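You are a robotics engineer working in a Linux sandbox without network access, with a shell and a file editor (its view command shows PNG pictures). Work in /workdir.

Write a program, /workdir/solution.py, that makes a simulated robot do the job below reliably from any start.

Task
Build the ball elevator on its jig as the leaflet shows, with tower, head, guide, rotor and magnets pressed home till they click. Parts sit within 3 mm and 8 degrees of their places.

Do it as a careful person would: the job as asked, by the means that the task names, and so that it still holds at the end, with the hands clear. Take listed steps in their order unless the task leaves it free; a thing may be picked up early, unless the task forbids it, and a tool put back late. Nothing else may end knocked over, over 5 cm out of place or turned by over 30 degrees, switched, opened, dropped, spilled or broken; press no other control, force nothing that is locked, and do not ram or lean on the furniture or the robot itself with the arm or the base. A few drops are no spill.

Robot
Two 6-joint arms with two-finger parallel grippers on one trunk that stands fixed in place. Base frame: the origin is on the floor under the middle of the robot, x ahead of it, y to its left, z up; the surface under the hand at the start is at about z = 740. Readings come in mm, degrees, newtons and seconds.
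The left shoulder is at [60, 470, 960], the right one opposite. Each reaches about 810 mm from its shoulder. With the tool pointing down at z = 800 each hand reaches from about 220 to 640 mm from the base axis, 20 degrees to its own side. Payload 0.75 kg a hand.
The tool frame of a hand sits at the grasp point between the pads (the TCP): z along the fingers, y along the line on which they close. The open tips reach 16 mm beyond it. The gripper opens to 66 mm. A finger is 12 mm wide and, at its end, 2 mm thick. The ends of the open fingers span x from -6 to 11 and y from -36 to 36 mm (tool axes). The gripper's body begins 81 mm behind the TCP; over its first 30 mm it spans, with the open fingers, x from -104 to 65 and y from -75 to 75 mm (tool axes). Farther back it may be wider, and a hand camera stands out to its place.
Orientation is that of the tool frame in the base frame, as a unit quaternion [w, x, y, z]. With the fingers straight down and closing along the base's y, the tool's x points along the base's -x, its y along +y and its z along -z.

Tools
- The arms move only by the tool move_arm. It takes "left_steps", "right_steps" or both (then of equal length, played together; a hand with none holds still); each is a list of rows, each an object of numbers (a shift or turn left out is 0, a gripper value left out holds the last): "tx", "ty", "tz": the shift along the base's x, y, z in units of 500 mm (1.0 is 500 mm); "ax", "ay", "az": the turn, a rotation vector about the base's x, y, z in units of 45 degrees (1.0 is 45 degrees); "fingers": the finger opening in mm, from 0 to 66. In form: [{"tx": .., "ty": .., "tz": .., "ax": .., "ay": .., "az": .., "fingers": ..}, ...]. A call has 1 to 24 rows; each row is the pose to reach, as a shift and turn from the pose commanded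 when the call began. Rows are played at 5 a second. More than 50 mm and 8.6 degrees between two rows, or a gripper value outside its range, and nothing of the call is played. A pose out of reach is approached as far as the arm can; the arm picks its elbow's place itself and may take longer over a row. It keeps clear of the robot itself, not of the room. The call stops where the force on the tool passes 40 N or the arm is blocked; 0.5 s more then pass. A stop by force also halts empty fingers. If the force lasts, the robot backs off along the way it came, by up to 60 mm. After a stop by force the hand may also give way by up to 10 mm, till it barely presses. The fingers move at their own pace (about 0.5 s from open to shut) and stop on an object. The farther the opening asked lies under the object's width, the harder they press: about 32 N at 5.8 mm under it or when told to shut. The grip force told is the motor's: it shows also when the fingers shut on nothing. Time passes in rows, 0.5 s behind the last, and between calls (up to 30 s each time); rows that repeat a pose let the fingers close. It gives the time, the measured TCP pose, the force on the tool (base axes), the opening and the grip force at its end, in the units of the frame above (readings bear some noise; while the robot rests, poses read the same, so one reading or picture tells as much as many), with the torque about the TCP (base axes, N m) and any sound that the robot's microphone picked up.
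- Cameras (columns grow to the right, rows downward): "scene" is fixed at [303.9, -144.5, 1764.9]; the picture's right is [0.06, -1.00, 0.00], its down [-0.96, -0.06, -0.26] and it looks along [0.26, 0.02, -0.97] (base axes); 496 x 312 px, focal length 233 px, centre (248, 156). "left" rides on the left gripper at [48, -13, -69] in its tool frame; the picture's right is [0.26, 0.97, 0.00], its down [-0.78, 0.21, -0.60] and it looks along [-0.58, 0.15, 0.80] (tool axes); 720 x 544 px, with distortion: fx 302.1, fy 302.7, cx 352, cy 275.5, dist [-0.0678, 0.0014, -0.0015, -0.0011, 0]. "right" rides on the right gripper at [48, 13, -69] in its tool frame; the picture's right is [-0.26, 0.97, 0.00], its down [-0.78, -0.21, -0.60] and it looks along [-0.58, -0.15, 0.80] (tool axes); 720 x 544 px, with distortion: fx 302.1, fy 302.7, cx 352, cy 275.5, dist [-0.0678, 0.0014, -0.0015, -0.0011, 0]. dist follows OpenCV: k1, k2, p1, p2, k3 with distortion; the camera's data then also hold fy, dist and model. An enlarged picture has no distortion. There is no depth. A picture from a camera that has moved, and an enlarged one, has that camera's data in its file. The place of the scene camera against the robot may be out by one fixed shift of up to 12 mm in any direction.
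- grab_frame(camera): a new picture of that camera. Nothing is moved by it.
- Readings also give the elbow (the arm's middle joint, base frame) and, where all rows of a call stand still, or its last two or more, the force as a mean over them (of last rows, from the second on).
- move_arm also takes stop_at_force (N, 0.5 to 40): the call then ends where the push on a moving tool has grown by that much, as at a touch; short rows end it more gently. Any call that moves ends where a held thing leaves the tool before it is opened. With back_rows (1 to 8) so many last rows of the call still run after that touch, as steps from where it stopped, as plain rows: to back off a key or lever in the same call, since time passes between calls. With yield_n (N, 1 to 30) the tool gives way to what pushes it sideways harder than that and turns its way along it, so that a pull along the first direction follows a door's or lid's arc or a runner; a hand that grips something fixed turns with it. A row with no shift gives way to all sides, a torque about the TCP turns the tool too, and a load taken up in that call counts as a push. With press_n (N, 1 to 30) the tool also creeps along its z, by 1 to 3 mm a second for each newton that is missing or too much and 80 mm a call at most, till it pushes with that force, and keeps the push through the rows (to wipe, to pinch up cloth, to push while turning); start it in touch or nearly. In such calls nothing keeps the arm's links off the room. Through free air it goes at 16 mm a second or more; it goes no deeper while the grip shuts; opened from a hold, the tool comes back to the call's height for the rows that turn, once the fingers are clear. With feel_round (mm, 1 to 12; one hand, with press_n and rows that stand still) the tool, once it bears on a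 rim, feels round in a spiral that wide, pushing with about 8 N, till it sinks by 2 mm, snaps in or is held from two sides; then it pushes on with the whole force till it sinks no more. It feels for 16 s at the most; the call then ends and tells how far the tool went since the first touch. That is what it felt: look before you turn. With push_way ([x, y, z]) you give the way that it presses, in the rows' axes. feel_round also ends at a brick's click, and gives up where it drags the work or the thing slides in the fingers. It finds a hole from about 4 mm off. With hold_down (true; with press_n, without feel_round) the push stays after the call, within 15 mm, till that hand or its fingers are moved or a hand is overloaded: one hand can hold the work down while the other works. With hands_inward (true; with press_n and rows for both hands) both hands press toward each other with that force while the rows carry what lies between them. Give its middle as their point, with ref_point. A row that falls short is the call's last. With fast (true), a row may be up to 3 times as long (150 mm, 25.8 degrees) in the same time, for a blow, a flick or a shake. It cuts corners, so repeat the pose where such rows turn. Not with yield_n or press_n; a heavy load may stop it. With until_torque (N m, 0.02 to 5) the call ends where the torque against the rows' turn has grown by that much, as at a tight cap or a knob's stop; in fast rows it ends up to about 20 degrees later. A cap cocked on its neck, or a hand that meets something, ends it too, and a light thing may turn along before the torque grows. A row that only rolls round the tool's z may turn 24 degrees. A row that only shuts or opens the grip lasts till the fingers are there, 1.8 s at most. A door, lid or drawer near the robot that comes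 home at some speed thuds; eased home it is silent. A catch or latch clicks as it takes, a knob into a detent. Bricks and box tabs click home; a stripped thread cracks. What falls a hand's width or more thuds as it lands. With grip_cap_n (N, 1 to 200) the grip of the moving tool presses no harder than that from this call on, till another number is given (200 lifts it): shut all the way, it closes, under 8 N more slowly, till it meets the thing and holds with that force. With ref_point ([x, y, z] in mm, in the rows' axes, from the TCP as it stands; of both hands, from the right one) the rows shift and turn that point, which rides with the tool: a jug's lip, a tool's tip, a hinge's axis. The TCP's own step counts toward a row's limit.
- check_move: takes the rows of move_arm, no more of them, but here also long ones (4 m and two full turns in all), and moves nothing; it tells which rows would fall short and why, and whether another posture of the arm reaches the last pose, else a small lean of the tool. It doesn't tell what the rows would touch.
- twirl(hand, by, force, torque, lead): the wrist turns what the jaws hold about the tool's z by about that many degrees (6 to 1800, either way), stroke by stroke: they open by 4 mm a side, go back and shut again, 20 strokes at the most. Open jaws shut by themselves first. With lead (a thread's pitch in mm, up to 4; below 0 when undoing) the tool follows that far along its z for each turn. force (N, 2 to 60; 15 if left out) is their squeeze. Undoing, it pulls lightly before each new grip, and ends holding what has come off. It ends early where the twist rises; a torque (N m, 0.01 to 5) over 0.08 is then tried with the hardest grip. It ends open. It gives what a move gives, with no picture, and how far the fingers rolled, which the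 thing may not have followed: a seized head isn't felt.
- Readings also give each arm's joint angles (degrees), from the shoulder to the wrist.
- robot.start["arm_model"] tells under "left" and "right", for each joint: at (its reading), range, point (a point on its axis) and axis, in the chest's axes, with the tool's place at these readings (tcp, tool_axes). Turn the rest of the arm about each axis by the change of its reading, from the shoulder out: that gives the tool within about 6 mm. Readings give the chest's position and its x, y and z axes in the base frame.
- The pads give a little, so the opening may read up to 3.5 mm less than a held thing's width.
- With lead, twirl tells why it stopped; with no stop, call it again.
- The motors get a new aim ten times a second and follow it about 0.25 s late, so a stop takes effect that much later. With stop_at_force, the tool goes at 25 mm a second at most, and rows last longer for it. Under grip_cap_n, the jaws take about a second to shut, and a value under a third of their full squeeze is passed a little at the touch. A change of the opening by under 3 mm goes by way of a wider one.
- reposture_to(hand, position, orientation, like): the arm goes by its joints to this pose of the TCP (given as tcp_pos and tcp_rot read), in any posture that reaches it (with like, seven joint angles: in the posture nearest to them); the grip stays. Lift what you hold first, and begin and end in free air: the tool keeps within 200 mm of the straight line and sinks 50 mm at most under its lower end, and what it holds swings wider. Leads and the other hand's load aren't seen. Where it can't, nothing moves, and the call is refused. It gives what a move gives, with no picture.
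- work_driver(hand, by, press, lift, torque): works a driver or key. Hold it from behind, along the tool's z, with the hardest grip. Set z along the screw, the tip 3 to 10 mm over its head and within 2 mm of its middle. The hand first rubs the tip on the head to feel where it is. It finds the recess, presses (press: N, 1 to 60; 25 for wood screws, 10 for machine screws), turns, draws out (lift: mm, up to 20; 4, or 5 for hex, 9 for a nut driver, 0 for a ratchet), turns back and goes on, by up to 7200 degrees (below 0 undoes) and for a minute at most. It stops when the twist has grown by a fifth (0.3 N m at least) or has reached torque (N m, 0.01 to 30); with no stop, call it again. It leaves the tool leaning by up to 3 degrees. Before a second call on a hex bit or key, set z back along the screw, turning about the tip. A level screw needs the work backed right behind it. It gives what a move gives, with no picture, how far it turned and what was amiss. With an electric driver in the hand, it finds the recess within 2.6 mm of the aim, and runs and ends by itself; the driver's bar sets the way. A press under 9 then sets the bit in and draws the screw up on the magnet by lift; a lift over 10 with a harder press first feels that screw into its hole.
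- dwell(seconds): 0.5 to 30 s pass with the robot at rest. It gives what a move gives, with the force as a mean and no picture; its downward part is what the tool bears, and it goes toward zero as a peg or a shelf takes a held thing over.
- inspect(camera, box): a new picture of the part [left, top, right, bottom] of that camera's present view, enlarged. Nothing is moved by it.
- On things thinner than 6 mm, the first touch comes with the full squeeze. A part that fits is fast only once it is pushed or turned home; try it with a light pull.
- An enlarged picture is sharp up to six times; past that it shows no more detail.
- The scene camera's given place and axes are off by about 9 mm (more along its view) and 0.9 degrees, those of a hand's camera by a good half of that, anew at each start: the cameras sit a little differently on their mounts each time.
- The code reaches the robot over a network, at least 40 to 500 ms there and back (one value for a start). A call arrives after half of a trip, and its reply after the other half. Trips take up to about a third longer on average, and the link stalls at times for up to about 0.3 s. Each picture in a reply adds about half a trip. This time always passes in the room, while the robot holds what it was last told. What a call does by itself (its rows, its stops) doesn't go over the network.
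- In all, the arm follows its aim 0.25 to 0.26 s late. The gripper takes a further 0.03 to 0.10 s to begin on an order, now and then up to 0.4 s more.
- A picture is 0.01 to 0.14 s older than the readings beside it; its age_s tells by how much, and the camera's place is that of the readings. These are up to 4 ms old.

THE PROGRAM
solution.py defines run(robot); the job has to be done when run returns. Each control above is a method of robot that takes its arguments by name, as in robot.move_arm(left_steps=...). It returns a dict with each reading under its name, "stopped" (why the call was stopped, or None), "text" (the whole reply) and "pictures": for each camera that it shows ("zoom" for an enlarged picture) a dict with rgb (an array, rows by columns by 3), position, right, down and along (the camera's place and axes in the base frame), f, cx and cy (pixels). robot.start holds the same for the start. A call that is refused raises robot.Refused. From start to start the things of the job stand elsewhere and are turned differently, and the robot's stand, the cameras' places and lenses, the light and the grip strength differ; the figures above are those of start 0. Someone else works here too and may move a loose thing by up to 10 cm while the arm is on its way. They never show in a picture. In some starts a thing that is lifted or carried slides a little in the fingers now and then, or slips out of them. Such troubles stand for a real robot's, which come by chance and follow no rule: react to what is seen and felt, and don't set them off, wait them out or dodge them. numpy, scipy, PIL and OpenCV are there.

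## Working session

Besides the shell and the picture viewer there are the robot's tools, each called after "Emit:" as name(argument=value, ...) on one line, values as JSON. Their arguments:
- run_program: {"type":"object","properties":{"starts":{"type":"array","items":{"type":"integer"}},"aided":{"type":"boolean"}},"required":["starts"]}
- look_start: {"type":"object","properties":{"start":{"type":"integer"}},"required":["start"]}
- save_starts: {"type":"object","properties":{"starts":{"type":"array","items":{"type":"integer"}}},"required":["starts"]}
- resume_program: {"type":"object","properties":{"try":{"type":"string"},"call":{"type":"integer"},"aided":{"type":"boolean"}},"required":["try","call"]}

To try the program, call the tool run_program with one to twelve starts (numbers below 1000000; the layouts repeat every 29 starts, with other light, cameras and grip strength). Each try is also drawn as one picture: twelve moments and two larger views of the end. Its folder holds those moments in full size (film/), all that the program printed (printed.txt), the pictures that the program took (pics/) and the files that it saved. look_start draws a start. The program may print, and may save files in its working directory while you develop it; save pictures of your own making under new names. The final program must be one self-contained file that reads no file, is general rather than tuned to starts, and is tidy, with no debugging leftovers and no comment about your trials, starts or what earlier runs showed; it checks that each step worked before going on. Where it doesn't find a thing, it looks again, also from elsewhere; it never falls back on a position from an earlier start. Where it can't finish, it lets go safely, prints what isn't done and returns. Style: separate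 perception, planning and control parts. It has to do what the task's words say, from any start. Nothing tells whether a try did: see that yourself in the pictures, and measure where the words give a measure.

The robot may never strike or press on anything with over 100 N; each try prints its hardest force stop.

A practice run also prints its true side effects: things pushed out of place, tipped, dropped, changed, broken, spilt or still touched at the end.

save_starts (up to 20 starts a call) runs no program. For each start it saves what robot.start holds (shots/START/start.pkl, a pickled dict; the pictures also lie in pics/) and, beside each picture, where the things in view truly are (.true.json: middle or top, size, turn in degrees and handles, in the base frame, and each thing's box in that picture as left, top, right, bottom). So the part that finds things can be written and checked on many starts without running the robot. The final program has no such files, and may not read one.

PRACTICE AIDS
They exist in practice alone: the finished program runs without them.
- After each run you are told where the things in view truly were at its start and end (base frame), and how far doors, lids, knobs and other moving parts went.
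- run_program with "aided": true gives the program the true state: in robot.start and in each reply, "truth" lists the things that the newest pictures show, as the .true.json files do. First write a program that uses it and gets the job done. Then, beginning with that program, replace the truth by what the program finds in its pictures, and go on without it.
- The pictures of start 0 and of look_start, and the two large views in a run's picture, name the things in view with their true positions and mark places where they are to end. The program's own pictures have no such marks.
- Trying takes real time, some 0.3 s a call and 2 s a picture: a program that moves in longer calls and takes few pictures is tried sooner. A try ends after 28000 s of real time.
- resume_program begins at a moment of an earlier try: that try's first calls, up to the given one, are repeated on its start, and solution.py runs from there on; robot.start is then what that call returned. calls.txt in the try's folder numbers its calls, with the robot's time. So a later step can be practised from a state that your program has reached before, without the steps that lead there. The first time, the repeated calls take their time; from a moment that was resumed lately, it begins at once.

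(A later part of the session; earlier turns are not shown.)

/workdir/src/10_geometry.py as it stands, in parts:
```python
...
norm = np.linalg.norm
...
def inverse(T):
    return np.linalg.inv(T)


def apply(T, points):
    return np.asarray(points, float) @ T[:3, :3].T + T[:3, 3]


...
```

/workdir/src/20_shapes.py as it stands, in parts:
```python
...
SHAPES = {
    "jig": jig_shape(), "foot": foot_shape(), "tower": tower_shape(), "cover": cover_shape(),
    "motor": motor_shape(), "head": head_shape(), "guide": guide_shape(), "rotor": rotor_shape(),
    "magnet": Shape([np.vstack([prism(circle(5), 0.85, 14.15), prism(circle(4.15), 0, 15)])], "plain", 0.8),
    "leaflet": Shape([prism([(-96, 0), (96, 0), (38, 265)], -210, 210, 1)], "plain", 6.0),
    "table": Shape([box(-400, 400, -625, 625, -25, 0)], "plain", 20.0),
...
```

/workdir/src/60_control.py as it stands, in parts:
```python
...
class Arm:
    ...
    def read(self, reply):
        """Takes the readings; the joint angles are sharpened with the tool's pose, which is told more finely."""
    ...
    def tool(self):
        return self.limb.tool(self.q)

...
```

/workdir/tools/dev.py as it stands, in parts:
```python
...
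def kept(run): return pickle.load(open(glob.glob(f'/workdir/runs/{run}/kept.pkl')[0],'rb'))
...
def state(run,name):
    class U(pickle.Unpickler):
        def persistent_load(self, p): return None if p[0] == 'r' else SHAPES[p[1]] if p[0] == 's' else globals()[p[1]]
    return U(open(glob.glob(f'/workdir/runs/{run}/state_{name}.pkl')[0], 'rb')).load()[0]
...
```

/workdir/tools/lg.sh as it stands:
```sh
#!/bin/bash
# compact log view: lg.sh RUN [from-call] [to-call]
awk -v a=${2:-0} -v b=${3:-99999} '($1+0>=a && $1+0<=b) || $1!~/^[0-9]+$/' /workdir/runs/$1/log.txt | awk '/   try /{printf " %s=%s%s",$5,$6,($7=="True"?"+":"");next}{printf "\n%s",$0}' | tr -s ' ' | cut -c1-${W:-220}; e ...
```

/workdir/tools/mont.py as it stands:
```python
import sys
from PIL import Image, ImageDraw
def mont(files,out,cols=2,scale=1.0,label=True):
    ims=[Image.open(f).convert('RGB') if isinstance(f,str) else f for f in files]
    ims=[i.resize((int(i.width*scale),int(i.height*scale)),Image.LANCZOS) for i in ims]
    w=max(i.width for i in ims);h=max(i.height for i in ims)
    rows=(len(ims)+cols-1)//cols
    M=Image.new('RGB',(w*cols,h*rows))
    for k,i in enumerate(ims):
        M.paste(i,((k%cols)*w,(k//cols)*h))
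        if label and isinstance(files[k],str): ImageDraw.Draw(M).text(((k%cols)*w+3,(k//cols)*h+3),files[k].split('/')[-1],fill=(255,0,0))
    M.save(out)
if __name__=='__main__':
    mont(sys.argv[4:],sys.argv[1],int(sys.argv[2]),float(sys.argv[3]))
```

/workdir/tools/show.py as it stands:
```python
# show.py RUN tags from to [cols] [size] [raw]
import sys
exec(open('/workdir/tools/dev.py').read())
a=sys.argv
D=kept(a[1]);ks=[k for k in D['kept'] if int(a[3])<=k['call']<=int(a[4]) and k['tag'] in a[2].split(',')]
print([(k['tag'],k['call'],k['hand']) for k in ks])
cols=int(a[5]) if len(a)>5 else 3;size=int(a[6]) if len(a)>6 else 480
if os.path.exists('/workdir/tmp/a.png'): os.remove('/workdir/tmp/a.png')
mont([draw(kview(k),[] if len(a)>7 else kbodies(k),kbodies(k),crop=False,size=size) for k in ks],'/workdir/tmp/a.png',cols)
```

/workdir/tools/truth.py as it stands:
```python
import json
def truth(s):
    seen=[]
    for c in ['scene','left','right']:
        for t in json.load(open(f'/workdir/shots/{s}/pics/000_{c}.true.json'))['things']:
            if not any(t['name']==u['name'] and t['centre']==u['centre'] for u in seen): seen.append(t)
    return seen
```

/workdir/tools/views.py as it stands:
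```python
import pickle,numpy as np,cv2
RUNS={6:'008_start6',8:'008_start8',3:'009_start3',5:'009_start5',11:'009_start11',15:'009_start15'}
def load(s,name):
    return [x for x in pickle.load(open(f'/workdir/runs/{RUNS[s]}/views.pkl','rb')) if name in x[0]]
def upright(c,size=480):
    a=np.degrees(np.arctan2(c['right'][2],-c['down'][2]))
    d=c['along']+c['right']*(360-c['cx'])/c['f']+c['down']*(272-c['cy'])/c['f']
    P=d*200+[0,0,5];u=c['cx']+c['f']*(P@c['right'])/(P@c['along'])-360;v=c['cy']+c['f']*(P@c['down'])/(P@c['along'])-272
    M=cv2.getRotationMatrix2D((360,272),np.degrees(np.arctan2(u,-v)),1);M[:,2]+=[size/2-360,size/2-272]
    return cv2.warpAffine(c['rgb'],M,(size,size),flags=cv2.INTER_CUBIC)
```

```bash
cd /workdir && cat src/30_vision.py src/35_map.py
```

```text
# ======================================================================================================
# Perception: fitting shapes to the edges in pictures
# ======================================================================================================

class Body:
    """Something with a pose, and mostly a shape. One that is mounted on another moves with it."""

    def __init__(self, T, shape=None, on=None):
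        self.local, self.shape, self.on = np.array(T, float), shape, on

    @property
    def T(self):
        return self.local if self.on is None else self.on.T @ self.local

    @property
    def centre(self):
        return apply(self.T, self.shape.centre)

    @property
    def pieces(self):
        T = self.T
        return [apply(T, piece) for piece in self.shape.pieces]

    def chain(self):
        return [self] + ([] if self.on is None else self.on.chain())

    def distance(self, points):
        return self.shape.distance(apply(inverse(self.T), points))

    def hides(self, points, eye, margin):
        back = inverse(self.T)
        points, eye = apply(back, points), apply(back, eye)
        off_line = norm(np.cross(unit(points - eye), self.shape.centre - eye), axis=1)
        hidden = off_line < self.shape.radius + margin
        if hidden.any():
            hidden[hidden] = self.shape.blocks(points[hidden], eye, margin)
        return hidden


class View:
    """A picture without distortion, and the camera (a Body: x right, y down, z along) that took it."""

    def __init__(self, picture, camera, limb=None, reading=None, screens=()):
        """The limb carried the camera and read these joint angles; the screens are the robot's parts in the way."""
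        self.rgb, self.f, self.camera = np.ascontiguousarray(picture["rgb"]), float(picture["f"]), camera
        self.limb, self.reading, self.screens = limb, reading, list(screens)
        self.middle = np.array([picture["cx"], picture["cy"]], float) - 0.5
        self.size = np.array(self.rgb.shape[1::-1])
        self.layers = {}

    @property
    def eye(self):
        return self.camera.T[:3, 3]

    def through(self, camera):
        """The same picture, taken to come from another camera."""
        return View(dict(rgb=self.rgb, f=self.f, cx=self.middle[0] + 0.5, cy=self.middle[1] + 0.5), camera)

    def project(self, points):
        local = apply(inverse(self.camera.T), points)
        return self.middle + self.f * local[..., :2] / np.maximum(local[..., 2:], 1.0)

    def shows(self, pixels, border=3):
        return ((pixels > border) & (pixels < self.size - 1 - border)).all(-1)

    def rays(self, pixels):
        flat = (np.asarray(pixels, float) - self.middle) / self.f
        return unit(np.insert(flat, 2, 1, axis=-1)) @ self.camera.T[:3, :3].T

    def on_level(self, pixels, z):
        rays = self.rays(pixels)
        return self.eye + rays * (z - self.eye[2]) / np.minimum(rays[..., 2:], -0.02)

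    def tint(self, colour):
        """How surely each pixel has this colour, from 0 to 1."""
        if colour not in self.layers:
            r, g, b = cv2.split(cv2.GaussianBlur(self.rgb, (0, 0), 0.7).astype(np.float32))
            if colour == "green":
                tint = (g - np.maximum(r, b) - 4) / (g + 15) * 3.2 - 0.2
            elif colour == "blue":
                tint = np.minimum((b - r - 3) / (b + 15) * 4 - 1.0, (b - g) / (b + 15) * 8 - 0.4)
            else:
                tint = np.minimum((np.minimum(r, 1.3 * g) - b - 4) / (r + 15) * 4 - 0.8, (r - g + 6) / 8)
            self.layers[colour] = np.clip(tint, 0, 1)
        return self.layers[colour]

    def slopes(self, level):
        """The colour gradients along the columns and rows, in the picture made 2 ** level times smaller."""
        if level not in self.layers:
            image = self.rgb
            for _ in range(level):
                image = cv2.pyrDown(image)
            image = cv2.GaussianBlur(image.astype(np.float32), (0, 0), 0.6 if level else 0.9)
            self.layers[level] = [cv2.Sobel(image, -1, *order, scale=0.125) for order in ((1, 0), (0, 1))]
        return self.layers[level]

    def cover(self, pieces, grow=0):
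        """The pixels that these convex pieces (base frame) cover, and so many more round them."""
        mask = np.zeros(self.size[::-1], np.uint8)
        for piece in pieces:
            if ((piece - self.eye) @ self.camera.T[:3, 2]).max() > 5:
                hull = cv2.convexHull(np.int32(np.rint(np.clip(self.project(piece), -2e4, 2e4))))
                cv2.fillConvexPoly(mask, hull, 1)
        return cv2.dilate(mask, disc(grow)) > 0

    def forget(self):
        self.layers = {}


def disc(radius):
    return cv2.getStructuringElement(cv2.MORPH_ELLIPSE, (2 * round(radius) + 1,) * 2)


def sample(image, pixels):
    pixels = np.asarray(pixels, np.float32)
    return cv2.remap(image, pixels[..., 0], pixels[..., 1], cv2.INTER_LINEAR, borderMode=cv2.BORDER_REPLICATE)


HUES = {"green": np.float32([-0.6, 1, -0.4]), "blue": np.float32([-1, 0.25, 0.55]),
        "black": np.float32([-0.33, -0.33, -0.33])}


class Trace:
    """The edges of one body as one view should show them, and the edges that it does show nearby."""

    def __init__(self, view, body, others=(), most=400):
        self.view, self.body = view, body
        T, eye = body.T, view.eye
        points, ways, outwards, rim = body.shape.outline(apply(inverse(T), eye), most)
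        world = apply(T, points)
        self.whole = len(points)
        seen = view.shows(view.project(world)) & (np.abs((unit(world - eye) * (ways @ T[:3, :3].T)).sum(1)) < 0.97)
        for other in view.screens + list(others):
            if other is not body and seen.any():
                margin = 0.8 if other.shape.colour == "black" else -0.05
                seen[seen] = ~other.hides(world[seen] + unit(eye - world[seen]) * 0.4, eye, margin)
        self.points, self.rim, world = points[seen], rim[seen], world[seen]
        self.pixels = view.project(world)
        along = unit(view.project(world + 0.1 * ways[seen] @ T[:3, :3].T) - self.pixels)
        self.normals = along[:, ::-1] * (1, -1)
        out = view.project(world + 0.1 * outwards[seen] @ T[:3, :3].T) - self.pixels
        self.normals *= np.where((self.normals * out).sum(1) < 0, -1, 1)[:, None]
        self.scale = view.f / max(20.0, (body.centre - eye) @ view.camera.T[:3, 2])

    def __len__(self):
        return len(self.points)

    def search(self, reach):
        """Finds the three clearest edges within reach (pixels) across each point."""
        level = int(np.clip(np.ceil(np.log2(reach / 12)), 0, 3))
        steps = np.arange(-np.ceil(reach / 2 ** level) - 1, np.ceil(reach / 2 ** level) + 2)
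        lines = self.pixels[:, None] / 2 ** level + steps[:, None] * self.normals[:, None]
        aside = self.normals[:, None, ::-1] * (1.5, -1.5)
        gx, gy = ((sample(g, lines - aside) + sample(g, lines + aside)) / 2 for g in self.view.slopes(level))
        nx, ny = np.float32(self.normals).T[:, :, None, None]
        across, along = gx * nx + gy * ny, gx * ny - gy * nx
        strength = np.sqrt(np.einsum("ijk,ijk->ij", across, across) / 3)
        askew = np.sqrt(np.einsum("ijk,ijk->ij", along, along) / 3)
        trust = np.ones(len(self))
        hue = HUES.get(self.body.shape.colour)
        if hue is not None:
            strength[self.rim] = np.maximum(-across[self.rim] @ hue, 0)
            askew[self.rim] = np.abs(along[self.rim] @ hue)
            trust[~self.rim] = 0.6
        left, here, right = strength[:, :-2], strength[:, 1:-1], strength[:, 2:]
        clear = np.maximum(here - 1.5 * askew[:, 1:-1] - 0.5, 0) * (here >= left) * (here > right)
        best = np.argsort(-clear, axis=1)[:, :3]
        left, here, right, clear = (np.take_along_axis(a, best, 1) for a in (left, here, right, clear))
        offsets = (steps[best + 1] + 0.5 * (right - left) / np.maximum(2 * here - left - right, 1e-3)) * 2 ** level
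        self.found = (self.pixels * self.normals).sum(1)[:, None] + np.where(clear > 0, offsets, 0)
        halo = (np.abs(best - best[:, :1]) < 5) & (here < 0.25 * here[:, :1])
        self.clarity = clear / (clear + 2.5) * ~halo
        self.trust = trust

    def misses(self, tolerance):
        """For each point the way (pixels) to the edge that suits it best, and how far that edge is believed."""
        now = (self.view.project(apply(self.body.T, self.points)) * self.normals).sum(1)
        misses = self.found - now[:, None]
        belief = self.clarity * np.maximum(1 - (misses / tolerance) ** 2, 0) ** 2
        best = np.arange(len(self)), belief.argmax(1)
        return misses[best], belief[best]

    def weights(self, reach, share):
        """The misses and their weights in a fit that searched so far (mm) and admits that share of it."""
        miss, belief = self.misses(max(2.0, share * reach * self.scale))
        noise = 0.35 ** 2 + (max(0.05, 0.08 * reach) * self.scale) ** 2
        return miss, belief * self.trust / noise * min(1.0, 40 / len(self))

    def rates(self, body):
        """How fast each point crosses its edge, in pixels, as that body is nudged with it."""
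        camera, world = self.view.camera.T, apply(self.body.T, self.points)
        local = apply(inverse(camera), world)
        depth = np.maximum(local[:, 2:], 1.0)
        inward = (self.normals * local[:, :2]).sum(1, keepdims=True) / depth
        T = body.T
        rate = np.hstack([self.normals, -inward]) * self.view.f / depth @ camera[:3, :3].T @ T[:3, :3]
        return np.hstack([rate, np.cross(apply(inverse(T), world), rate) * RAD])

    def support(self, rim_only=False):
        """The share of the points that lie on an edge of the picture."""
        if len(self) < 8:
            return 0.0
        _, belief = self.misses(max(2.0, 0.45 * self.scale))
        weights = self.rim + 0.0 if rim_only else np.where(self.rim, 1.0, self.trust ** 3)
        return float(np.minimum(2.5 * belief, 1) @ weights / max(weights.sum(), 1))


class Tie:
    """What is known beforehand: a body's pose relative to another (or to the base frame), and how surely."""

    def __init__(self, body, spread, to=None, T=None, axes=None):
        """The spread is (mm, degrees), or six such numbers along and about the axes of a pose riding on the body."""
        self.body, self.to = body, to
        self.T = self.now() if T is None else T
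        spread = np.repeat(spread, 3) if len(spread) == 2 else np.asarray(spread)
        self.weights = np.diag(1.0 / spread) @ (np.eye(6) if axes is None else carry_over(axes))

    def now(self):
        return self.body.T if self.to is None else inverse(self.to.T) @ self.body.T

    def rows(self, free):
        J = np.zeros((6, 6 * len(free)))
        for i, body in enumerate(free):
            sign = (body in self.body.chain()) - (self.to is not None and body in self.to.chain())
            if sign:
                J[:, 6 * i:6 * i + 6] = sign * carry_over(inverse(body.T) @ self.body.T)
        return self.weights @ J, self.weights @ difference(self.now(), self.T)


def fit(pairs, free, ties, reaches, others=(), most=400):
    """Moves the free bodies (cameras too) till the bodies' edges lie on those of the views that they are paired with.

    Each reach (mm) is one round of searching for edges. Gives the last traces and the covariance of the free bodies.
    """
    traces, H = [], np.eye(6 * len(free))
    for reach in reaches:
        traces = [Trace(view, body, others, most) for view, body in pairs]
        used = [trace for trace in traces if len(trace) >= 8]
        for trace in used:
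            trace.search(max(3.0, reach * trace.scale))
        for share in (1.3, 0.9, 0.6, 0.45):
            H, pull = 1e-6 * np.eye(6 * len(free)), np.zeros(6 * len(free))
            for tie in ties:
                J, miss = tie.rows(free)
                H, pull = H + J.T @ J, pull + J.T @ miss
            for trace in used:
                miss, weights = trace.weights(reach, share)
                J = np.zeros((len(trace), 6 * len(free)))
                for i, body in enumerate(free):
                    sign = (body in trace.body.chain()) - (body in trace.view.camera.chain())
                    if sign:
                        J[:, 6 * i:6 * i + 6] = sign * trace.rates(body)
                weighted = J.T * weights
                H, pull = H + weighted @ J, pull + weighted @ miss
            for body, step in zip(free, np.linalg.solve(H, pull).reshape(-1, 6)):
                body.local = nudged(body.local, step)
    return traces, np.linalg.inv(H)


class Matcher:
    """Slides outlines over a view to find where they fit best, roughly but from far off."""

    BINS = 8

    def __init__(self, view, colour, cell):
        """The cell is the size, in pixels, of the steps of the search."""
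        self.view, self.cell, self.signed = view, max(1.0, cell), colour in ("green", "blue")
        image = -80 * view.tint(colour) if self.signed else view.rgb
        image = cv2.resize(image, None, fx=1 / self.cell, fy=1 / self.cell, interpolation=cv2.INTER_AREA)
        image = cv2.GaussianBlur(np.float32(image), (0, 0), 0.7)
        gx, gy = (np.atleast_3d(cv2.Sobel(image, -1, *order, scale=0.125)) for order in ((1, 0), (0, 1)))
        channel = (gx * gx + gy * gy).argmax(-1)[..., None]
        size, angle = cv2.cartToPolar(*(np.take_along_axis(g, channel, -1)[..., 0] for g in (gx, gy)))
        size = np.maximum(size - 0.7, 0)
        size, self.maps = size / (size + 3), []
        for k in range(self.BINS * (1 + self.signed)):
            match = np.cos(angle - np.float32(k * np.pi / self.BINS))
            match = np.maximum(match, 0) if self.signed else match
            for _ in range(3):
                match *= match
            match *= size
            self.maps.append(0.4 * match + 0.6 * cv2.dilate(match, np.ones((3, 3), np.uint8)))
        self.maps, self.pad = np.array(self.maps), 0

    def scores(self, points, ways):
        """How well edges at these points (any stack of them), running these ways, agree with the picture."""
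        pixels = self.view.project(points)
        along = self.view.project(points + ways) - pixels
        bins = np.rint(np.arctan2(-along[..., 0], along[..., 1]) / np.pi * self.BINS).astype(int) % self.BINS
        seen = self.view.shows(pixels, self.cell)
        cells = ((pixels + 0.5) / self.cell * seen[..., None]).astype(int) + self.pad
        return self.maps[bins, cells[..., 1], cells[..., 0]] * seen

    def slide(self, body, reach, others=()):
        """The best score of the body's outline within reach (mm) across the line of sight, and its pose there."""
        trace = Trace(self.view, body, others, most=70)
        keep = trace.rim if self.signed else np.ones(len(trace), bool)
        if keep.sum() < 8:
            return 0.0, body.T
        span = int(reach * trace.scale / self.cell) + 1
        if span >= self.pad:
            more = span + 2 - self.pad
            self.maps, self.pad = np.pad(self.maps, ((0, 0), (more, more), (more, more))), span + 2
        cells = np.rint((trace.pixels[keep] + 0.5) / self.cell - 0.5).astype(int) + self.pad - span
        angles = np.arctan2(trace.normals[keep, 1], trace.normals[keep, 0])
        bins = np.rint(angles / np.pi * self.BINS).astype(int) % len(self.maps)
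        total = np.zeros((2 * span + 1, 2 * span + 1), np.float32)
        for k, (u, v) in zip(bins, cells):
            total += self.maps[k, v:v + 2 * span + 1, u:u + 2 * span + 1]
        _, best, _, place = cv2.minMaxLoc(cv2.GaussianBlur(total, (0, 0), 0.6))
        eye, centre = self.view.eye, body.centre
        ray = self.view.rays(self.view.project(centre) + (np.array(place) - span) * self.cell)
        return best / keep.sum(), pose(eye + ray * norm(centre - eye) - centre) @ body.T


# ======================================================================================================
# Perception: how the arms truly stand, and where the things are
# ======================================================================================================

class Limb(Chain):
    """An arm with what is known of its errors.

    These are six joint offsets, six gives under its own weight, six for its camera's seat, and three for the height
    and tilt of its stand against the table.
    """

    USUAL = np.r_[np.zeros(7), 0.01, 0.01, 0.18, 0.11, np.zeros(10)]
    SPREAD = np.r_[1.5, 1.5, 1.5, 3, 3, 3, 0.001, 0.015, 0.025, 0.05, 0.06, 0.001, 4, 4, 7, 0.4, 0.4, 0.4, 2, 0.35, 0.35]
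    MOUNT, STAND = slice(12, 18), slice(18, 21)

    def __init__(self, hand, shoulder, told_mount):
        super().__init__(hand, shoulder)
        self.hand, self.told_shoulder, self.told_mount = hand, self.shoulder, told_mount
        self.assume(self.USUAL)

    def assume(self, errors):
        rise, *tilt = errors[self.STAND]
        stand = shift(z=rise) @ turn_about(MIDDLE, tilt + [0])
        self.errors, self.mount = errors, nudged(self.told_mount, errors[self.MOUNT])
        self.shoulder, self.stand = apply(stand, self.told_shoulder), stand[:3, :3]

    def true(self, reading):
        return reading + self.errors[:6] + self.errors[6:12] * self.loads(reading)

    def reading(self, q):
        return q - self.errors[:6] - self.errors[6:12] * self.loads(q - self.errors[:6])

    def camera(self, reading):
        return self.tool(self.true(reading)) @ self.mount

    def camera_rates(self, reading):
        """The camera's step, in its own axes, for one unit of each error."""
        joints = carry_over(self.mount) @ self.rates(self.true(reading))
        stand = carry_over(pose(-MIDDLE) @ self.camera(reading))[:, 2:5]
        return np.hstack([joints, joints * self.loads(reading), np.eye(6), stand])

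    def room(self, q):
        """How far (degrees) each posture stays from the nearest joint limit."""
        reading = q - self.errors[:6]
        return np.minimum(reading - JOINT_LOW, JOINT_HIGH - reading).min(-1)


class Thing(Body):
    """A part of the kit, or something that stands near it."""

    def __init__(self, kind, T, on=None):
        super().__init__(T, SHAPES[kind], on)
        self.kind, self.seat = kind, None


def level_tie(body, across, height, tilt, yaw):
    """A tie to the body's present pose whose spreads are given in level axes about its centre."""
    return Tie(body, (across, across, height, tilt, tilt, yaw), axes=pose(body.shape.centre, body.T[:3, :3].T))


class Map:
    """Estimates the arms' errors and the things' poses together, from sightings by the hand cameras."""

    CAMERA_NOISE = np.diag(np.repeat([0.3, 0.1], 3) ** 2)

    def __init__(self, limbs):
        self.limbs, self.things, self.sightings = list(limbs), [], []
        shared = 0.9 * (np.arange(len(Limb.SPREAD)) >= Limb.STAND.start) * Limb.SPREAD ** 2
        self.covariance = np.diag(np.tile(Limb.SPREAD, 2) ** 2) + np.kron(1 - np.eye(2), np.diag(shared))
        self.expected = {limb: limb.errors.copy() for limb in self.limbs}

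    def span(self, item):
        size = len(Limb.SPREAD)
        if item in self.limbs:
            return np.arange(size) + size * self.limbs.index(item)
        return np.arange(6) + 2 * size + 6 * self.things.index(item)

    def seat_camera(self, limb, mount, covariance):
        errors, span = limb.errors.copy(), self.span(limb)[Limb.MOUNT]
        errors[Limb.MOUNT] = self.expected[limb][Limb.MOUNT] = difference(limb.told_mount, mount)
        limb.assume(errors)
        self.covariance[np.ix_(span, span)] = covariance + np.diag(np.array([0.2, 0.2, 0.4, 0.06, 0.06, 0.1]) ** 2)

    def add(self, thing, height=0.2, tilt=0.15):
        """Takes in a thing whose height and tilt are known to within these spreads."""
        self.things.append(thing)
        self.expected[thing], self.covariance = thing.T, np.pad(self.covariance, (0, 6))
        self.loosen(thing, 100, height, tilt, 30)

    def loosen(self, thing, *spreads):
        """Allows for the thing having moved by about these spreads (as for level_tie)."""
        weights, span = level_tie(thing, *spreads).weights, self.span(thing)
        self.covariance[np.ix_(span, span)] += inverse(weights.T @ weights)

    def drop(self, thing):
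        if thing in self.things:
            span = self.span(thing)
            self.covariance = np.delete(np.delete(self.covariance, span, 0), span, 1)
            self.things.remove(thing)
            self.sightings = [s for s in self.sightings if s[2] is not thing]

    def note(self, view, thing, T, traces):
        """Notes that the view showed the thing at pose T, by these traces."""
        relative, at = inverse(view.camera.T) @ T, Body(T)
        information = 1e-4 * np.eye(6)
        for trace in traces:
            if len(trace) >= 8:
                J = trace.rates(at)
                information += J.T * trace.weights(0.6, 0.5)[1] @ J
        carried = carry_over(relative)
        depth = np.r_[0.004 * (thing.shape.centre - inverse(relative)[:3, 3]), 0, 0, 0]
        noise = carried @ self.CAMERA_NOISE @ carried.T + np.outer(depth, depth)
        noise += np.diag(np.repeat([0.1, 10 / thing.shape.radius], 3) ** 2)
        self.sightings.append((view.limb, view.reading, thing, relative, inverse(inverse(information) + noise)))

    def solve(self, keep_open=False):
        """Brings everything into line with the sightings; unless they are kept open, they are then folded in."""
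        prior = inverse(self.covariance)
        for leniency in (1e4, 300, 40, 40):
            H = prior.copy()
            pull = prior @ np.concatenate([self.expected[limb] - limb.errors for limb in self.limbs]
                                          + [difference(thing.T, self.expected[thing]) for thing in self.things])
            for limb, reading, thing, relative, information in self.sightings:
                miss = difference(thing.T, limb.camera(reading) @ relative)
                J = np.hstack([-carry_over(relative) @ limb.camera_rates(reading), np.eye(6)])
                weighted = J.T @ information / (1 + miss @ information @ miss / leniency)
                span = np.r_[self.span(limb), self.span(thing)]
                H[np.ix_(span, span)] += weighted @ J
                pull[span] += weighted @ miss
            step = np.linalg.solve(H, pull)
            for limb in self.limbs:
                limb.assume(limb.errors + step[self.span(limb)])
            for thing in self.things:
                thing.local = nudged(thing.local, step[self.span(thing)])
        if not keep_open:
            self.covariance, self.sightings = inverse(H), []
            self.expected = {limb: limb.errors for limb in self.limbs} | {thing: thing.T for thing in self.things}
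```

```bash
cd /workdir && cat src/40_finding.py
```

```text
# ======================================================================================================
# Perception: finding the things in pictures
# ======================================================================================================

SURE = dict.fromkeys(PARTS, 0.6) | {"motor": 0.55, "magnet": 0.62}   # the quality from which a sighting is believed


def fit_mount(limb, shots):
    """The camera's pose in the tool frame and its covariance, from views of the fingers at known openings."""
    camera = Body(limb.told_mount)
    ties = [Tie(camera, Limb.SPREAD[Limb.MOUNT])]
    pairs = [(view.through(camera), Body(np.eye(4), finger_shape(round(opening, 1), False))) for view, opening in shots]
    trials = []
    for step in itertools.product((-3, 3), (-3, 3), (-9, 0, 9)):
        camera.local = limb.told_mount @ pose(step)
        traces, _ = fit(pairs, [camera], ties, (6, 4, 2.5, 1.2), most=60)
        trials.append((sum(trace.support(True) for trace in traces), camera.local))
    camera.local = max(trials, key=first)[1]
    traces, covariance = fit(pairs, [camera], ties, (1.2, 0.8, 0.6))
    return camera.local, covariance, np.mean([trace.support(True) for trace in traces])


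@lru_cache(maxsize=None)
def rests(kind):
    """The poses in which a part can lie on a level surface, with its centre over the origin."""
    shape = SHAPES[kind]
    hull, found = ConvexHull(shape.corners), []
    for corners, plane in sorted(zip(shape.corners[hull.simplices], hull.equations), key=lambda face: face[1][2]):
        shares = np.linalg.solve((corners - shape.middle).T, plane[:3])
        if shares.min() > -0.03 * shares.sum() and all(angle_between(twin[:3, :3] @ plane[:3], down) > 9
                                                       for down in found for twin in twins(kind)):
            found.append(plane[:3])
    if kind == "magnet":
        found = [-Z, X]
    turned = [turn(turn_between(down + 1e-9 * X, -Z)) @ pose(-shape.centre) for down in found]
    return [shift(z=-apply(T, shape.corners)[:, 2].min()) @ T for T in turned]


def blobs(mask, least):
    """The pixels of each connected patch of at least so many pixels, the largest first."""
    count, labels, stats, _ = cv2.connectedComponentsWithStats(np.uint8(mask))
    order = sorted(range(1, count), key=lambda k: -stats[k, 4])
    return [np.argwhere(labels == k)[:, ::-1] for k in order if stats[k, 4] >= least]


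def find_jig(view):
    """The jig's pose and traces in a view whose own pose may be well off, or None."""
    for pixels in blobs(cv2.morphologyEx(np.uint8(view.tint("blue") > 0.4), cv2.MORPH_CLOSE, np.ones((5, 5))), 1500)[:3]:
        rim = cv2.convexHull(np.int32(pixels))[:, 0]
        centre, sides, angle = cv2.minAreaRect(np.float32(view.on_level(rim, TABLE + 12)[:, :2]))
        size = np.sqrt(sides[0] * sides[1] / (153 * 113))
        if not 0.8 < size < 1.25:
            continue
        centre = view.eye + (np.r_[centre, TABLE + 12] - view.eye) / size
        trials = []
        for half_turn in (0, 180):
            jig = Thing("jig", pose(centre - 12 * Z) @ turn(Z * (angle + 90 * (sides[0] < sides[1]) + half_turn)))
            traces, _ = fit([(view, jig)], [jig], [Tie(jig, (30, 8))], (14, 10, 6, 4, 2.5, 1.5, 1), most=150)
            trials.append((traces[0].support(), jig.T, traces))
        support, T, traces = max(trials, key=first)
        if support > 0.75 and len(traces[0]) > 0.6 * traces[0].whole and angle_between(T[:3, 2], Z) < 10:
            return T, traces
    return None


def oblong_edges(half_x, half_y, count):
    """Points along the sides of a level oblong, and the sides' directions."""
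    corners = np.array([(-1, -1, 0), (1, -1, 0), (1, 1, 0), (-1, 1, 0)]) * (half_x, half_y, 0)
    ways = np.repeat(np.roll(corners, -1, 0) - corners, count, 0)
    return np.repeat(corners, count, 0) + ways * np.tile((np.arange(count) + 0.5) / count, 4)[:, None], unit(ways)


def find_leaflet(views):
    """The leaflet's stand, which faces the robot from behind the kit."""
    points, ways = oblong_edges(148.5, 210, 12)
    face = shift(-29, 0, 132.5) @ turn(Y * -63.2)
    weights = np.exp(-apply(face, points)[:, 2] / 150)
    places = np.float32(list(itertools.product(range(620, 980, 8), range(-400, 400, 8), [TABLE])))
    matchers, trials = [Matcher(view, "plain", view.f / 75) for view in views], []
    for yaw in range(-42, 43, 3):
        T = turn(Z * yaw) @ face
        scores = sum(matcher.scores(places[:, None] + apply(T, points), ways @ T[:3, :3].T) for matcher in matchers) @ weights
        trials.append((scores.max(), pose(places[scores.argmax()]) @ turn(Z * yaw)))
    leaflet = Thing("leaflet", max(trials, key=first)[1])
    fit([(view, leaflet) for view in views], [leaflet], [level_tie(leaflet, 10, 0.01, 0.01, 3)], (12, 8, 5), most=100)
    return leaflet


class Plan:
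    """The edges that many views agree on at one level, as seen from above."""

    CELL, BINS, LOW, SIZE = 5.0, 16, np.array([-100.0, -900.0]), (280, 360)

    def __init__(self, views, z):
        cells = np.insert(np.moveaxis(np.indices(self.SIZE), 0, -1) * self.CELL + self.LOW, 2, z, axis=-1)
        self.maps, count = np.zeros((self.BINS,) + self.SIZE, np.float32), np.full(self.SIZE, 0.5, np.float32)
        for view in views:
            matcher, pixels = Matcher(view, "plain", view.f / 90), view.project(cells)
            seen = view.shows(pixels) & (norm(cells - view.eye, axis=-1) < 700)
            seen[seen] = ~view.cover(view.screens[0].pieces, 10)[tuple(np.int32(pixels[seen]).T[::-1])]
            count += seen
            for k in range(self.BINS):
                self.maps[k][seen] += matcher.scores(cells[seen], heading(180 * k / self.BINS))
        self.maps /= count

    def find(self, half_x, half_y, yaws, taken=()):
        """The score and the pose on the table of the best oblong of this size, away from those already taken."""
        points, ways = oblong_edges(half_x, half_y, 24)
        centres = np.moveaxis(np.indices(self.SIZE), 0, -1) * self.CELL + self.LOW
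        allowed = np.all([norm(centres - T[:2, 3], axis=-1) > 1.9 * half_x for T in taken], 0)
        trials = []
        for yaw in yaws:
            steps = np.rint(apply(turn(Z * yaw), points)[:, :2] / self.CELL).astype(int)
            bins = np.rint((np.arctan2(ways[:, 1], ways[:, 0]) / RAD + yaw) / 180 * self.BINS).astype(int) % self.BINS
            sides = [sum(np.roll(self.maps[k], -step, (0, 1)) for k, step in zip(bins[i:i + 24], steps[i:i + 24]))
                     for i in range(0, 96, 24)]
            scores = np.sqrt(np.array(sides) / 24).mean(0) ** 2 * allowed
            trials.append((scores.max(), shift(*centres.reshape(-1, 2)[scores.argmax()], TABLE) @ turn(Z * yaw)))
        return max(trials, key=first)


def total_support(views, body):
    traces = [trace for trace in (Trace(view, body) for view in views) if len(trace) >= 8]
    for trace in traces:
        trace.search(4)
    return sum(trace.support() * len(trace) for trace in traces) / max(1, sum(map(len, traces)))


def find_furniture(views):
    """The table and the trays."""
    found = [Thing("table", Plan(views, TABLE).find(400, 625, np.arange(-2, 2.1, 0.5))[1])]
    plan, places = Plan(views, TABLE + 8), []
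    for _ in range(2):
        score, T = plan.find(109, 109, range(0, 90, 2), places)
        log("tray", score)
        if score > 0.25:
            places.append(T)

    def brightness(T):
        floor = apply(T, oblong_edges(60, 60, 10)[0])
        return np.median(np.concatenate([sample(view.rgb, view.project(floor)[None])[0][view.shows(view.project(floor))]
                                         for view in views]))

    for kind, T in zip(("white tray", "dark tray"), sorted(places, key=brightness, reverse=True)):
        near = sorted(views, key=lambda view: norm(view.on_level(view.size / 2, TABLE) - T[:3, 3]))[:5]
        tray = Thing(kind, T)
        fit([(view, tray) for view in near], [tray], [level_tie(tray, 10, 0.01, 0.01, 3)], (6, 4, 2.5, 1.5), most=150)
        found.append(max((Thing(kind, tray.T @ turn(Z * yaw)) for yaw in range(0, 360, 90)),
                         key=lambda turned: total_support(near, turned)))
        for view in near:
            view.forget()
    return found


def level_at(point, things):
    """The height of the table or tray under a point."""
    over = [np.abs(apply(inverse(thing.T), point)[:2]).max() < 109 for thing in things if "tray" in thing.kind]
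    return TABLE + TRAY_FLOOR * any(over)


class Clues:
    """Where the views show edges of many directions that no known thing accounts for."""

    GRID = np.float32(np.stack(np.meshgrid(range(150, 900, 4), range(-740, 660, 4), TABLE + 12), -1)[:, :, 0])

    def __init__(self, views, things):
        self.views, self.layers, self.open = views, [], np.ones(self.GRID.shape[:2], bool)
        for view in views:
            gx, gy = (np.take_along_axis(g, np.hypot(*view.slopes(0)).argmax(-1)[..., None], -1)[..., 0] for g in view.slopes(0))
            view.forget()
            strength = np.hypot(gx, gy) + 1e-3
            least = 3 * np.median(strength[::4, ::4]) + 0.6 + 0.012 * cv2.blur(view.rgb.mean(-1, dtype=np.float32), (15, 15))
            weight = np.clip(strength / least - 1, 0, 1.5) / strength ** 2
            self.layers.append(self.shrunk(np.dstack([gx * gx * weight, gy * gy * weight, gx * gy * weight, np.ones_like(gx)])))
            self.hide(view, [piece for screen in view.screens for piece in screen.pieces], 8)
        for thing in things:
            self.explain(thing)

    @staticmethod
    def shrunk(image):
        return cv2.resize(np.float32(image), None, fx=1 / 3, fy=1 / 3, interpolation=cv2.INTER_AREA)

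    def hide(self, view, pieces, grow):
        self.layers[self.views.index(view)] *= 1 - self.shrunk(view.cover(pieces, grow * view.f / 300))[..., None]

    def explain(self, thing):
        pieces = thing.pieces
        if thing.kind == "table":
            self.open &= (np.abs(apply(inverse(thing.T), self.GRID)[..., :2]) < (385, 605)).all(-1)
            return
        if "tray" in thing.kind:
            pieces = [piece for piece, own in zip(pieces, thing.shape.pieces) if np.abs(own[:, :2]).max() < 100]
            pieces += [apply(thing.T @ turn(Z * yaw), box(100, 113, 100, 113, 0, 11)) for yaw in range(0, 360, 90)]
        for view in self.views:
            self.hide(view, pieces, 10 if thing.kind == "leaflet" else 2.5)

    def take(self):
        """The most marked place that hasn't been taken yet, and how marked it is."""
        votes, count = np.zeros(self.open.shape), np.full(self.open.shape, 0.4)
        for view, layer in zip(self.views, self.layers):
            scale = view.f / (view.eye[2] - TABLE)
            pixels = view.project(self.GRID)
            xx, yy, xy, seen = cv2.split(sample(cv2.GaussianBlur(layer, (0, 0), 1.5 * scale), (pixels - 1) / 3))
            weight = view.shows(pixels) * seen * np.minimum(1, 330 / norm(self.GRID - view.eye, axis=-1)) ** 3
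            votes += weight * np.sqrt(scale * np.maximum(xx + yy - 1.1 * np.hypot(xx - yy, 2 * xy), 0))
            count += weight
        votes *= self.open / count
        place = self.GRID.reshape(-1, 3)[votes.argmax()].astype(float)
        self.open &= norm(self.GRID - place, axis=-1) > 16
        return place, votes.max()


def quality(view, body, others=()):
    """How well the view bears out that the body is there, from 0 to 1."""
    trace = Trace(view, body, others, 200)
    if len(trace) < max(8, 0.3 * trace.whole):
        return 0.0
    trace.search(4)
    score = (trace.support() + trace.support(True)) / 2
    inside = view.cover(body.pieces)
    green = view.tint("green") > 0.45
    if body.shape.colour == "green":
        near = view.cover(body.pieces, min(12, 3 * trace.scale))
        near &= ~view.cover([piece for other in view.screens + list(others) for piece in other.pieces
                             if other is not body and other.shape.radius < 70 or other in view.screens])
        return score * ((inside & green & near).sum() / max(1, ((inside | green) & near).sum())) ** 2
    return score * (1 - max(0.0, green[inside].mean() - 0.2))


def looks_like(view, thing):
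    """Whether the colours suit a part that isn't green."""
    inside = view.cover(thing.pieces)
    brass, grey = (view.tint("brass")[inside] > 0.3).mean(), view.rgb.mean(-1)
    if thing.kind in ("motor", "magnet"):
        return (brass > 0.03) == (thing.kind == "motor")
    round_it = view.cover(thing.pieces, 14) & ~inside
    return np.percentile(grey[inside], 75) > 1.05 * np.median(grey[round_it])


def green_middle(view, place):
    """The middle of the green patch at this place, or None."""
    for pixels in blobs(view.tint("green") > 0.45, 100):
        ground = view.on_level(pixels[::5], place[2])
        if norm(ground - place, axis=1).min() < 14:
            return ground.mean(0)
    return None


def laid_down(view, thing, things):
    """The pose of the thing after it has slid along the line of sight till it lies on the table or a tray."""
    T = thing.T
    for _ in range(2):
        centre = apply(T, thing.shape.centre)
        ray = centre - view.eye
        T = pose(ray / ray[2] * (level_at(centre, things) - apply(T, thing.shape.corners)[:, 2].min())) @ T
    return T


def same_pose(kind, A, B, distance, angle):
    centre = pose(SHAPES[kind].centre)
    if kind == "magnet":
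        return gap(A @ centre, B @ centre)[0] < distance and abs(A[:3, 2] @ B[:3, 2]) > np.cos(angle * RAD)
    return any(np.less(gap(A @ twin @ centre, B @ centre), (distance, angle)).all() for twin in twins(kind))


def guesses(view, kind, spot, things, reach, unusual=False):
    """The likeliest poses of a part that lies within reach (mm) of the spot, each with its quality, the best first."""
    shape, trials = SHAPES[kind], []
    matcher = Matcher(view, shape.colour, view.f / norm(spot - view.eye) * np.clip(shape.radius / 24, 0.6, 2))
    for rest in rests(kind)[:None if unusual else USUAL_RESTS.get(kind, 1)]:
        upright = abs(rest[2, 2]) > 0.99
        period = {"magnet": 10 if upright else 180, "rotor": 120 if upright else 360}.get(kind, 360)
        for yaw in range(0, period, 12):
            thing = Thing(kind, shift(*spot[:2], level_at(spot, things)) @ turn(Z * yaw) @ rest)
            score, thing.local = matcher.slide(thing, reach)
            trials.append((score, thing))
    chosen = []
    for _, thing in sorted(trials, key=first, reverse=True)[:40]:
        if len(chosen) < 8 and not any(same_pose(kind, thing.T, other.T, 5, 14) for other in chosen):
            chosen.append(thing)
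    near = [thing for thing in things if thing.kind in PARTS and norm(thing.centre - spot) < 150]
    for thing in chosen:
        thing.local = laid_down(view, thing, things)
        tie = level_tie(thing, 6, 1, 6 if shape.colour == "green" else 2, 10)
        fit([(view, thing)], [thing], [tie], np.array([3, 2, 1.3, 0.8]) * min(1, 0.4 + shape.radius / 45), near, 100)
    return sorted(((quality(view, thing, near), thing) for thing in chosen), key=first, reverse=True)


def fit_jointly(views, thing, others, reaches=(2.5, 1.6, 1, 0.7)):
    """Fits one thing to several views, each of which may be a little off; gives the mean quality."""
    cameras = [view.camera for view in views]
    before = [camera.local for camera in cameras]
    ties = [level_tie(thing, 5, 3, 12, 12)] + [Tie(camera, (0.35, 0.06)) for camera in cameras]
    fit([(view, thing) for view in views], [thing] + cameras, ties, reaches, others, 100)
    score = np.mean([quality(view, thing, others) for view in views])
    for camera, T in zip(cameras, before):
        camera.local = T
    return score


def best_pose(views, thing, things):
    """The pose that suits all these views best, out of the present one and those that each view suggests."""
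    others = [other for other in things if other is not thing]
    near = [other for other in others if other.kind in PARTS and norm(other.centre - thing.centre) < 150]
    tried, results = [], []

    def attempt(T, reaches=(2.5, 1.6, 1, 0.7)):
        if not any(same_pose(thing.kind, T, known, 2, 7) for known in tried):
            trial = Thing(thing.kind, T)
            results.append((fit_jointly(views, trial, near, reaches), trial.T))
            tried.extend([T, trial.T])

    attempt(thing.T)
    for unusual, view in itertools.product((False, True), views):
        if len(results) > 1 and max(results, key=first)[0] > (0.75 if unusual else 0.88):
            break
        for _, guess in guesses(view, thing.kind, thing.centre, others, 10, unusual)[:3]:
            attempt(guess.T)
        attempt(turn_about(thing.centre, Z * 180) @ thing.T)
    if max(results, key=first)[0] < 0.75:
        for angle, azimuth in itertools.product((15, 32), range(0, 360, 60)):
            attempt(turn_about(thing.centre, heading(azimuth) * angle) @ max(results, key=first)[1], (5, 3.5, 2.5, 1.6, 1, 0.7))
    log("   poses", thing.kind, np.array(sorted([r[0] for r in results])[::-1][:5]))
    return max(results, key=first)


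def at_rest(kind, T, things):
    """The pose made to lie exactly on the table or tray, if it nearly does, and the spreads of its height and tilt."""
    shape = SHAPES[kind]
    centre = apply(T, shape.centre)
    ups = np.vstack([T[:3, :3].T, -T[:3, :3].T])
    if kind == "magnet":
        ups = np.vstack([ups[[2, 5]], unit(Z - T[:3, 2] * T[2, 2] + 1e-9 * X)])
    up = ups[ups[:, 2].argmax()]
    flat = angle_between(up, Z) < (8 if kind == "magnet" else 2.5) and kind != "guide"
    if flat:
        T = turn_about(centre, turn_between(up, Z)) @ T
    corners = apply(T, shape.corners)
    lowest = corners[corners[:, 2].argmin()]
    rise = level_at(centre if flat else lowest, things) - lowest[2]
    if rise < -6:
        return T, 5.0, 20.0
    return shift(z=rise) @ T, 0.2 if flat else 1.5, 0.15 if flat else 20.0


def hold_tie(part, tool, slack=1.0):
    """What the pads allow a held part: to slide between them, and to turn about the line on which they close."""
    twist = 4.0 if part.kind in ("rotor", "magnet") else 1.5
    spreads = np.array([2 * slack, 0.3, 2 * slack, twist, 5 * slack, twist])
    return Tie(part, spreads, to=tool, axes=inverse(part.T) @ tool.T @ pose(PAD))


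def find_in_hand(view, kind, in_hand):
    """A held part's quality and its pose in the tool frame, from a view by that hand's camera."""
    tool, trials = Body(inverse(view.limb.mount), on=view.camera), []
    for x, z, angle in [(0, 0, 0)] + list(itertools.product((0, -4, 4), (0, 5), (0, -12, 12, -26, 26)))[1:]:
        part = Thing(kind, shift(x, 0, z) @ turn_about(PAD, Y * angle) @ in_hand, tool)
        fit([(view, part)], [part], [hold_tie(part, tool)], (2.5, 1.6, 1, 0.6), most=150)
        trials.append((quality(view, part) - 0.02 * (len(trials) > 0), part.local))
        if len(trials) in (1, 5) and max(trials, key=first)[0] > 0.75:
            break
    return max(trials, key=first)
```

```bash
cd /workdir && export OMP_NUM_THREADS=1; W=400 tools/lg.sh 031_start16 567; python3 tools/show.py 031_start16 line 595 620 3 520
```

```text
 567 963 1 route rotor 3.12 0.77 2.35 best [0.77 inf] [2.31 inf]
 567 963 1 PICK rotor left [-0.25 0.43 -0.87] [-0.87 -0.5 0. ] 15.86
 570 970 1 glance rotor 0.93 [ 1.33 -0.27 -0.31] 0.20
 572 972 1 glance rotor 0.93 [-0.47 0.12 0.76] 0.05 t=1.40 t=1.50 t=1.40 t=1.20
 579 982 1 gripped rotor 14.40 15.86 [ 1.04 -0.14 1.01 -0.02 -0.07 -0.18]
 581 984 1 hold rotor 0.92 14.40 [ 0.11 0.34 -0.32 0.27 -0.01 0. ]
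 583 992 1 STEADY tower 1.45 [-0.87 0. -0.5 ] [ 0. 0. 36.]
 587 1003 1 glance tower 0.66 [-0.63 0.11 0.11] 0.68 t=1.00
 590 1007 2 glance tower 0.60 [-0.01 -0.04 -0.06] 0.31 t=0.70
 594 1013 2 gripped tower 41.40 42 [ 0.6 0.2 0.47 0.01 -0.08 -0.05]
 596 1014 2 hold rotor 0.93 14.40 [ 0.02 0.06 0.14 0.02 0.39 -0.05]
 599 1014 2 line up [ 0.43 -0.21 -0.32] in hand [ 0. -0. 0. 0.1 0. 0. ] mo0=54 ro0=94 mo1=55 ro1=93
 603 1019 3 line up [ 0.47 -0.66 -0.49] in hand [ 0.2 -0.3 0.3 0.5 -1.6 -1.3] mo0=63 ro0=85 mo1=66 ro1=75 t=4.60 t=3.70 t=3.30 t=3.40 t=3.70 t=3.50 t=3.60 t=4.10 t=3.40 t=3.40 e=[-1.3,0.2,-0.2] e=[0.5,-0.4,-2.0] 0N=3.5/1.7/-0.0
 616 1036 3 :
 File "solution.py", line 2459, in run
 b.bring('rotor'); save(b, 'rotor')
 ~~~~~~~^^^^^^^^^
 File "solution.py", line 2413, in bring
 return self.insert(arm, host, inverse(host.T) @ goal)
 ~~~~~~~~~~~^^^^^^^^^^^^^^^^^^^^^^^^^^^^^^^^^^^
 File "solution.py", line 2376, in insert
 self.feed(arm, tool_at(0), -(tool_at(0) @ arm.in_hand)[:3, 2], apply(arm.in_hand, join.nose), force, level)
 ~~~~~~~~~^^^^^^^^^^^^^^^^^^^^^^^^^^^^^^^^^^^^^^^^^^^^^^^^^^^^^^^^^^^^^^^^^^^^^^^^^^^^^^^^^^^^^^^^^^^^^^^^^^
 File "solution.py", line 2350, in feed
 force = np.clip(force + (2 + force / 5 if before - short < 0.5 else -(before - short > 2)), 0, most)
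 ^^^^^^^^^^^^^^^^^^^^^
TypeError: The numpy boolean negative, the `-` operator, is not supported, use the `~` operator or the logical_not function instead.

[('line', 599, 'left'), ('line', 599, 'left'), ('line', 599, 'right'), ('line', 603, 'left'), ('line', 603, 'left'), ('line', 603, 'right')]
```

View /workdir/tmp/a.png

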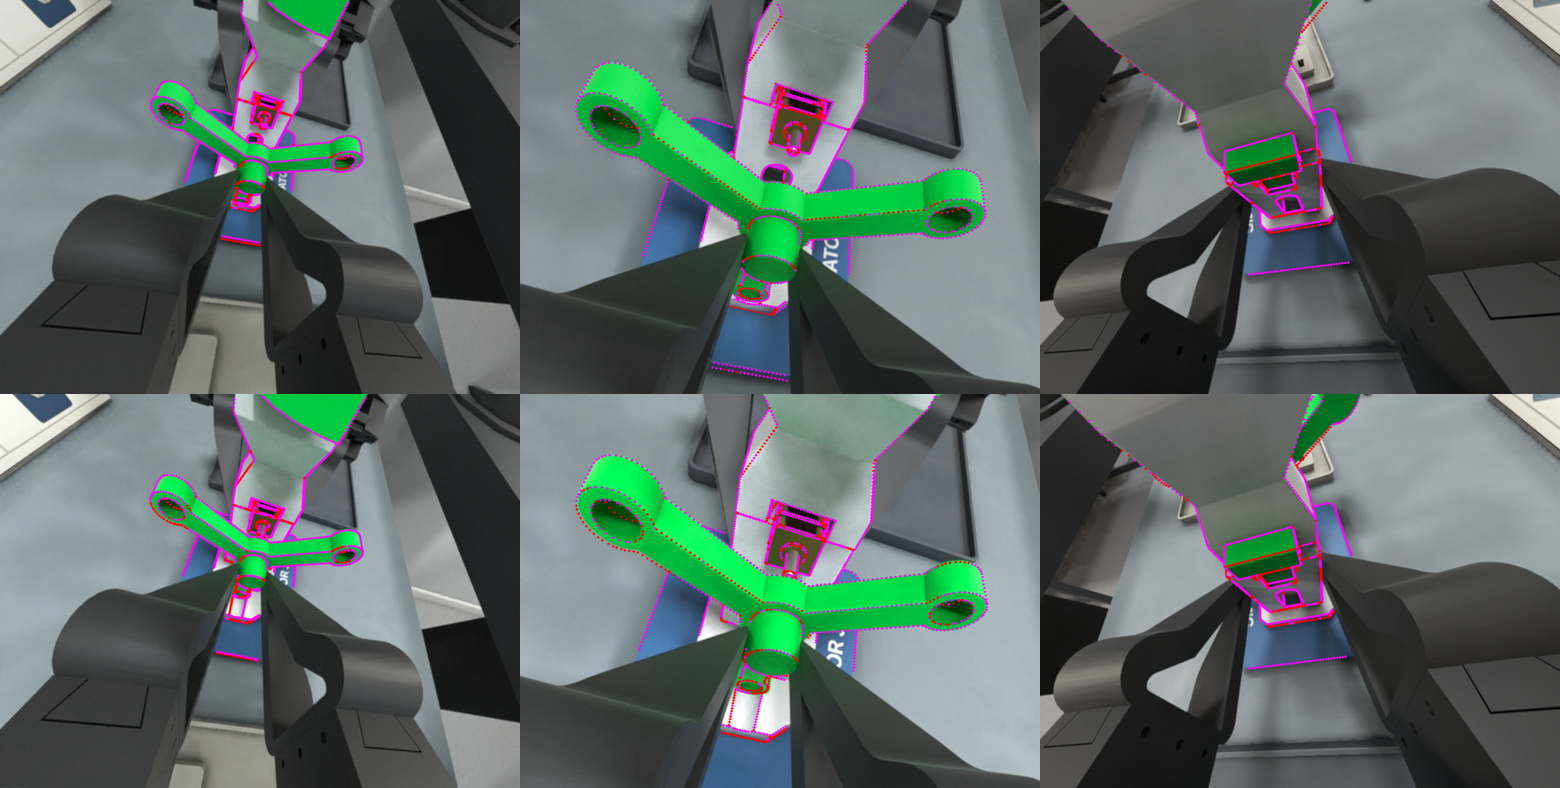

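```bash
cd /workdir && export OMP_NUM_THREADS=1; ls runs/031_start16/film; cat > tmp/t.py <<'E'
exec(open('/workdir/tools/dev.py').read())
b=state('026_start16','guide')
D=kept('031_start16');k=[k for k in D['kept'] if k['call']==603][0]
arm=b.arms[0];tool=k['camera']@inverse(arm.limb.mount)
B={n:T for n,T in k['bodies']}
print('tool z',tool[:3,2])
for n in('guide','head'):
    P=apply(inverse(tool)@B[n],SHAPES[n].corners);print(n,'in tool frame',P[np.argsort(P[:,2])[:4]])
    P=apply(inverse(k['camera'])@B[n],SHAPES[n].corners);print(n,'in cam frame',P[np.argsort(norm(P,axis=1))[:3]])
E
python3 tmp/t.py; tail -22 runs/031_start16/calls.txt | cut -c1-200
```

```text
00_963s.png
01_963s.png
02_963s.png
03_1014s.png
04_1014s.png
05_1014s.png
06_1014s.png
07_1014s.png
08_1014s.png
09_1036s.png
10_1036s.png
11_1036s.png
tool z [ 0.02 -0.87 -0.5 ]
guide in tool frame [[ 75.67  12.69 -10.06]
 [ 75.92   6.35  -9.76]
 [ 77.04  -1.52  -8.03]
 [ 78.22  14.44  -5.84]]
guide in cam frame [[ 22.5  -53.73  40.74]
 [ 15.2  -57.28  40.23]
 [ 28.56 -52.04  41.65]]
head in tool frame [[ 73.68  17.81  11.76]
 [ 74.31 -22.33  12.44]
 [ 65.25  17.76  16.75]
 [ 65.88 -22.38  17.43]]
head in cam frame [[ -5.6  -71.87  54.87]
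 [ 32.98 -62.61  61.02]
 [ -7.85 -68.4   63.75]]
595 1014.5 s move_arm
596 1014.7 s inspect
597 1015.2 s inspect
598 1015.6 s inspect
599 1016.0 s inspect
600 1018.6 s move_arm
601 1018.9 s inspect
602 1019.3 s inspect
603 1019.7 s inspect
604 1021.6 s move_arm
605 1022.8 s move_arm
606 1024.0 s move_arm
607 1025.2 s move_arm
608 1026.3 s move_arm
609 1027.5 s move_arm
610 1028.7 s move_arm
611 1029.9 s move_arm
612 1031.1 s move_arm
613 1032.3 s move_arm
614 1033.4 s move_arm
615 1034.6 s move_arm
616 1035.8 s move_arm
```

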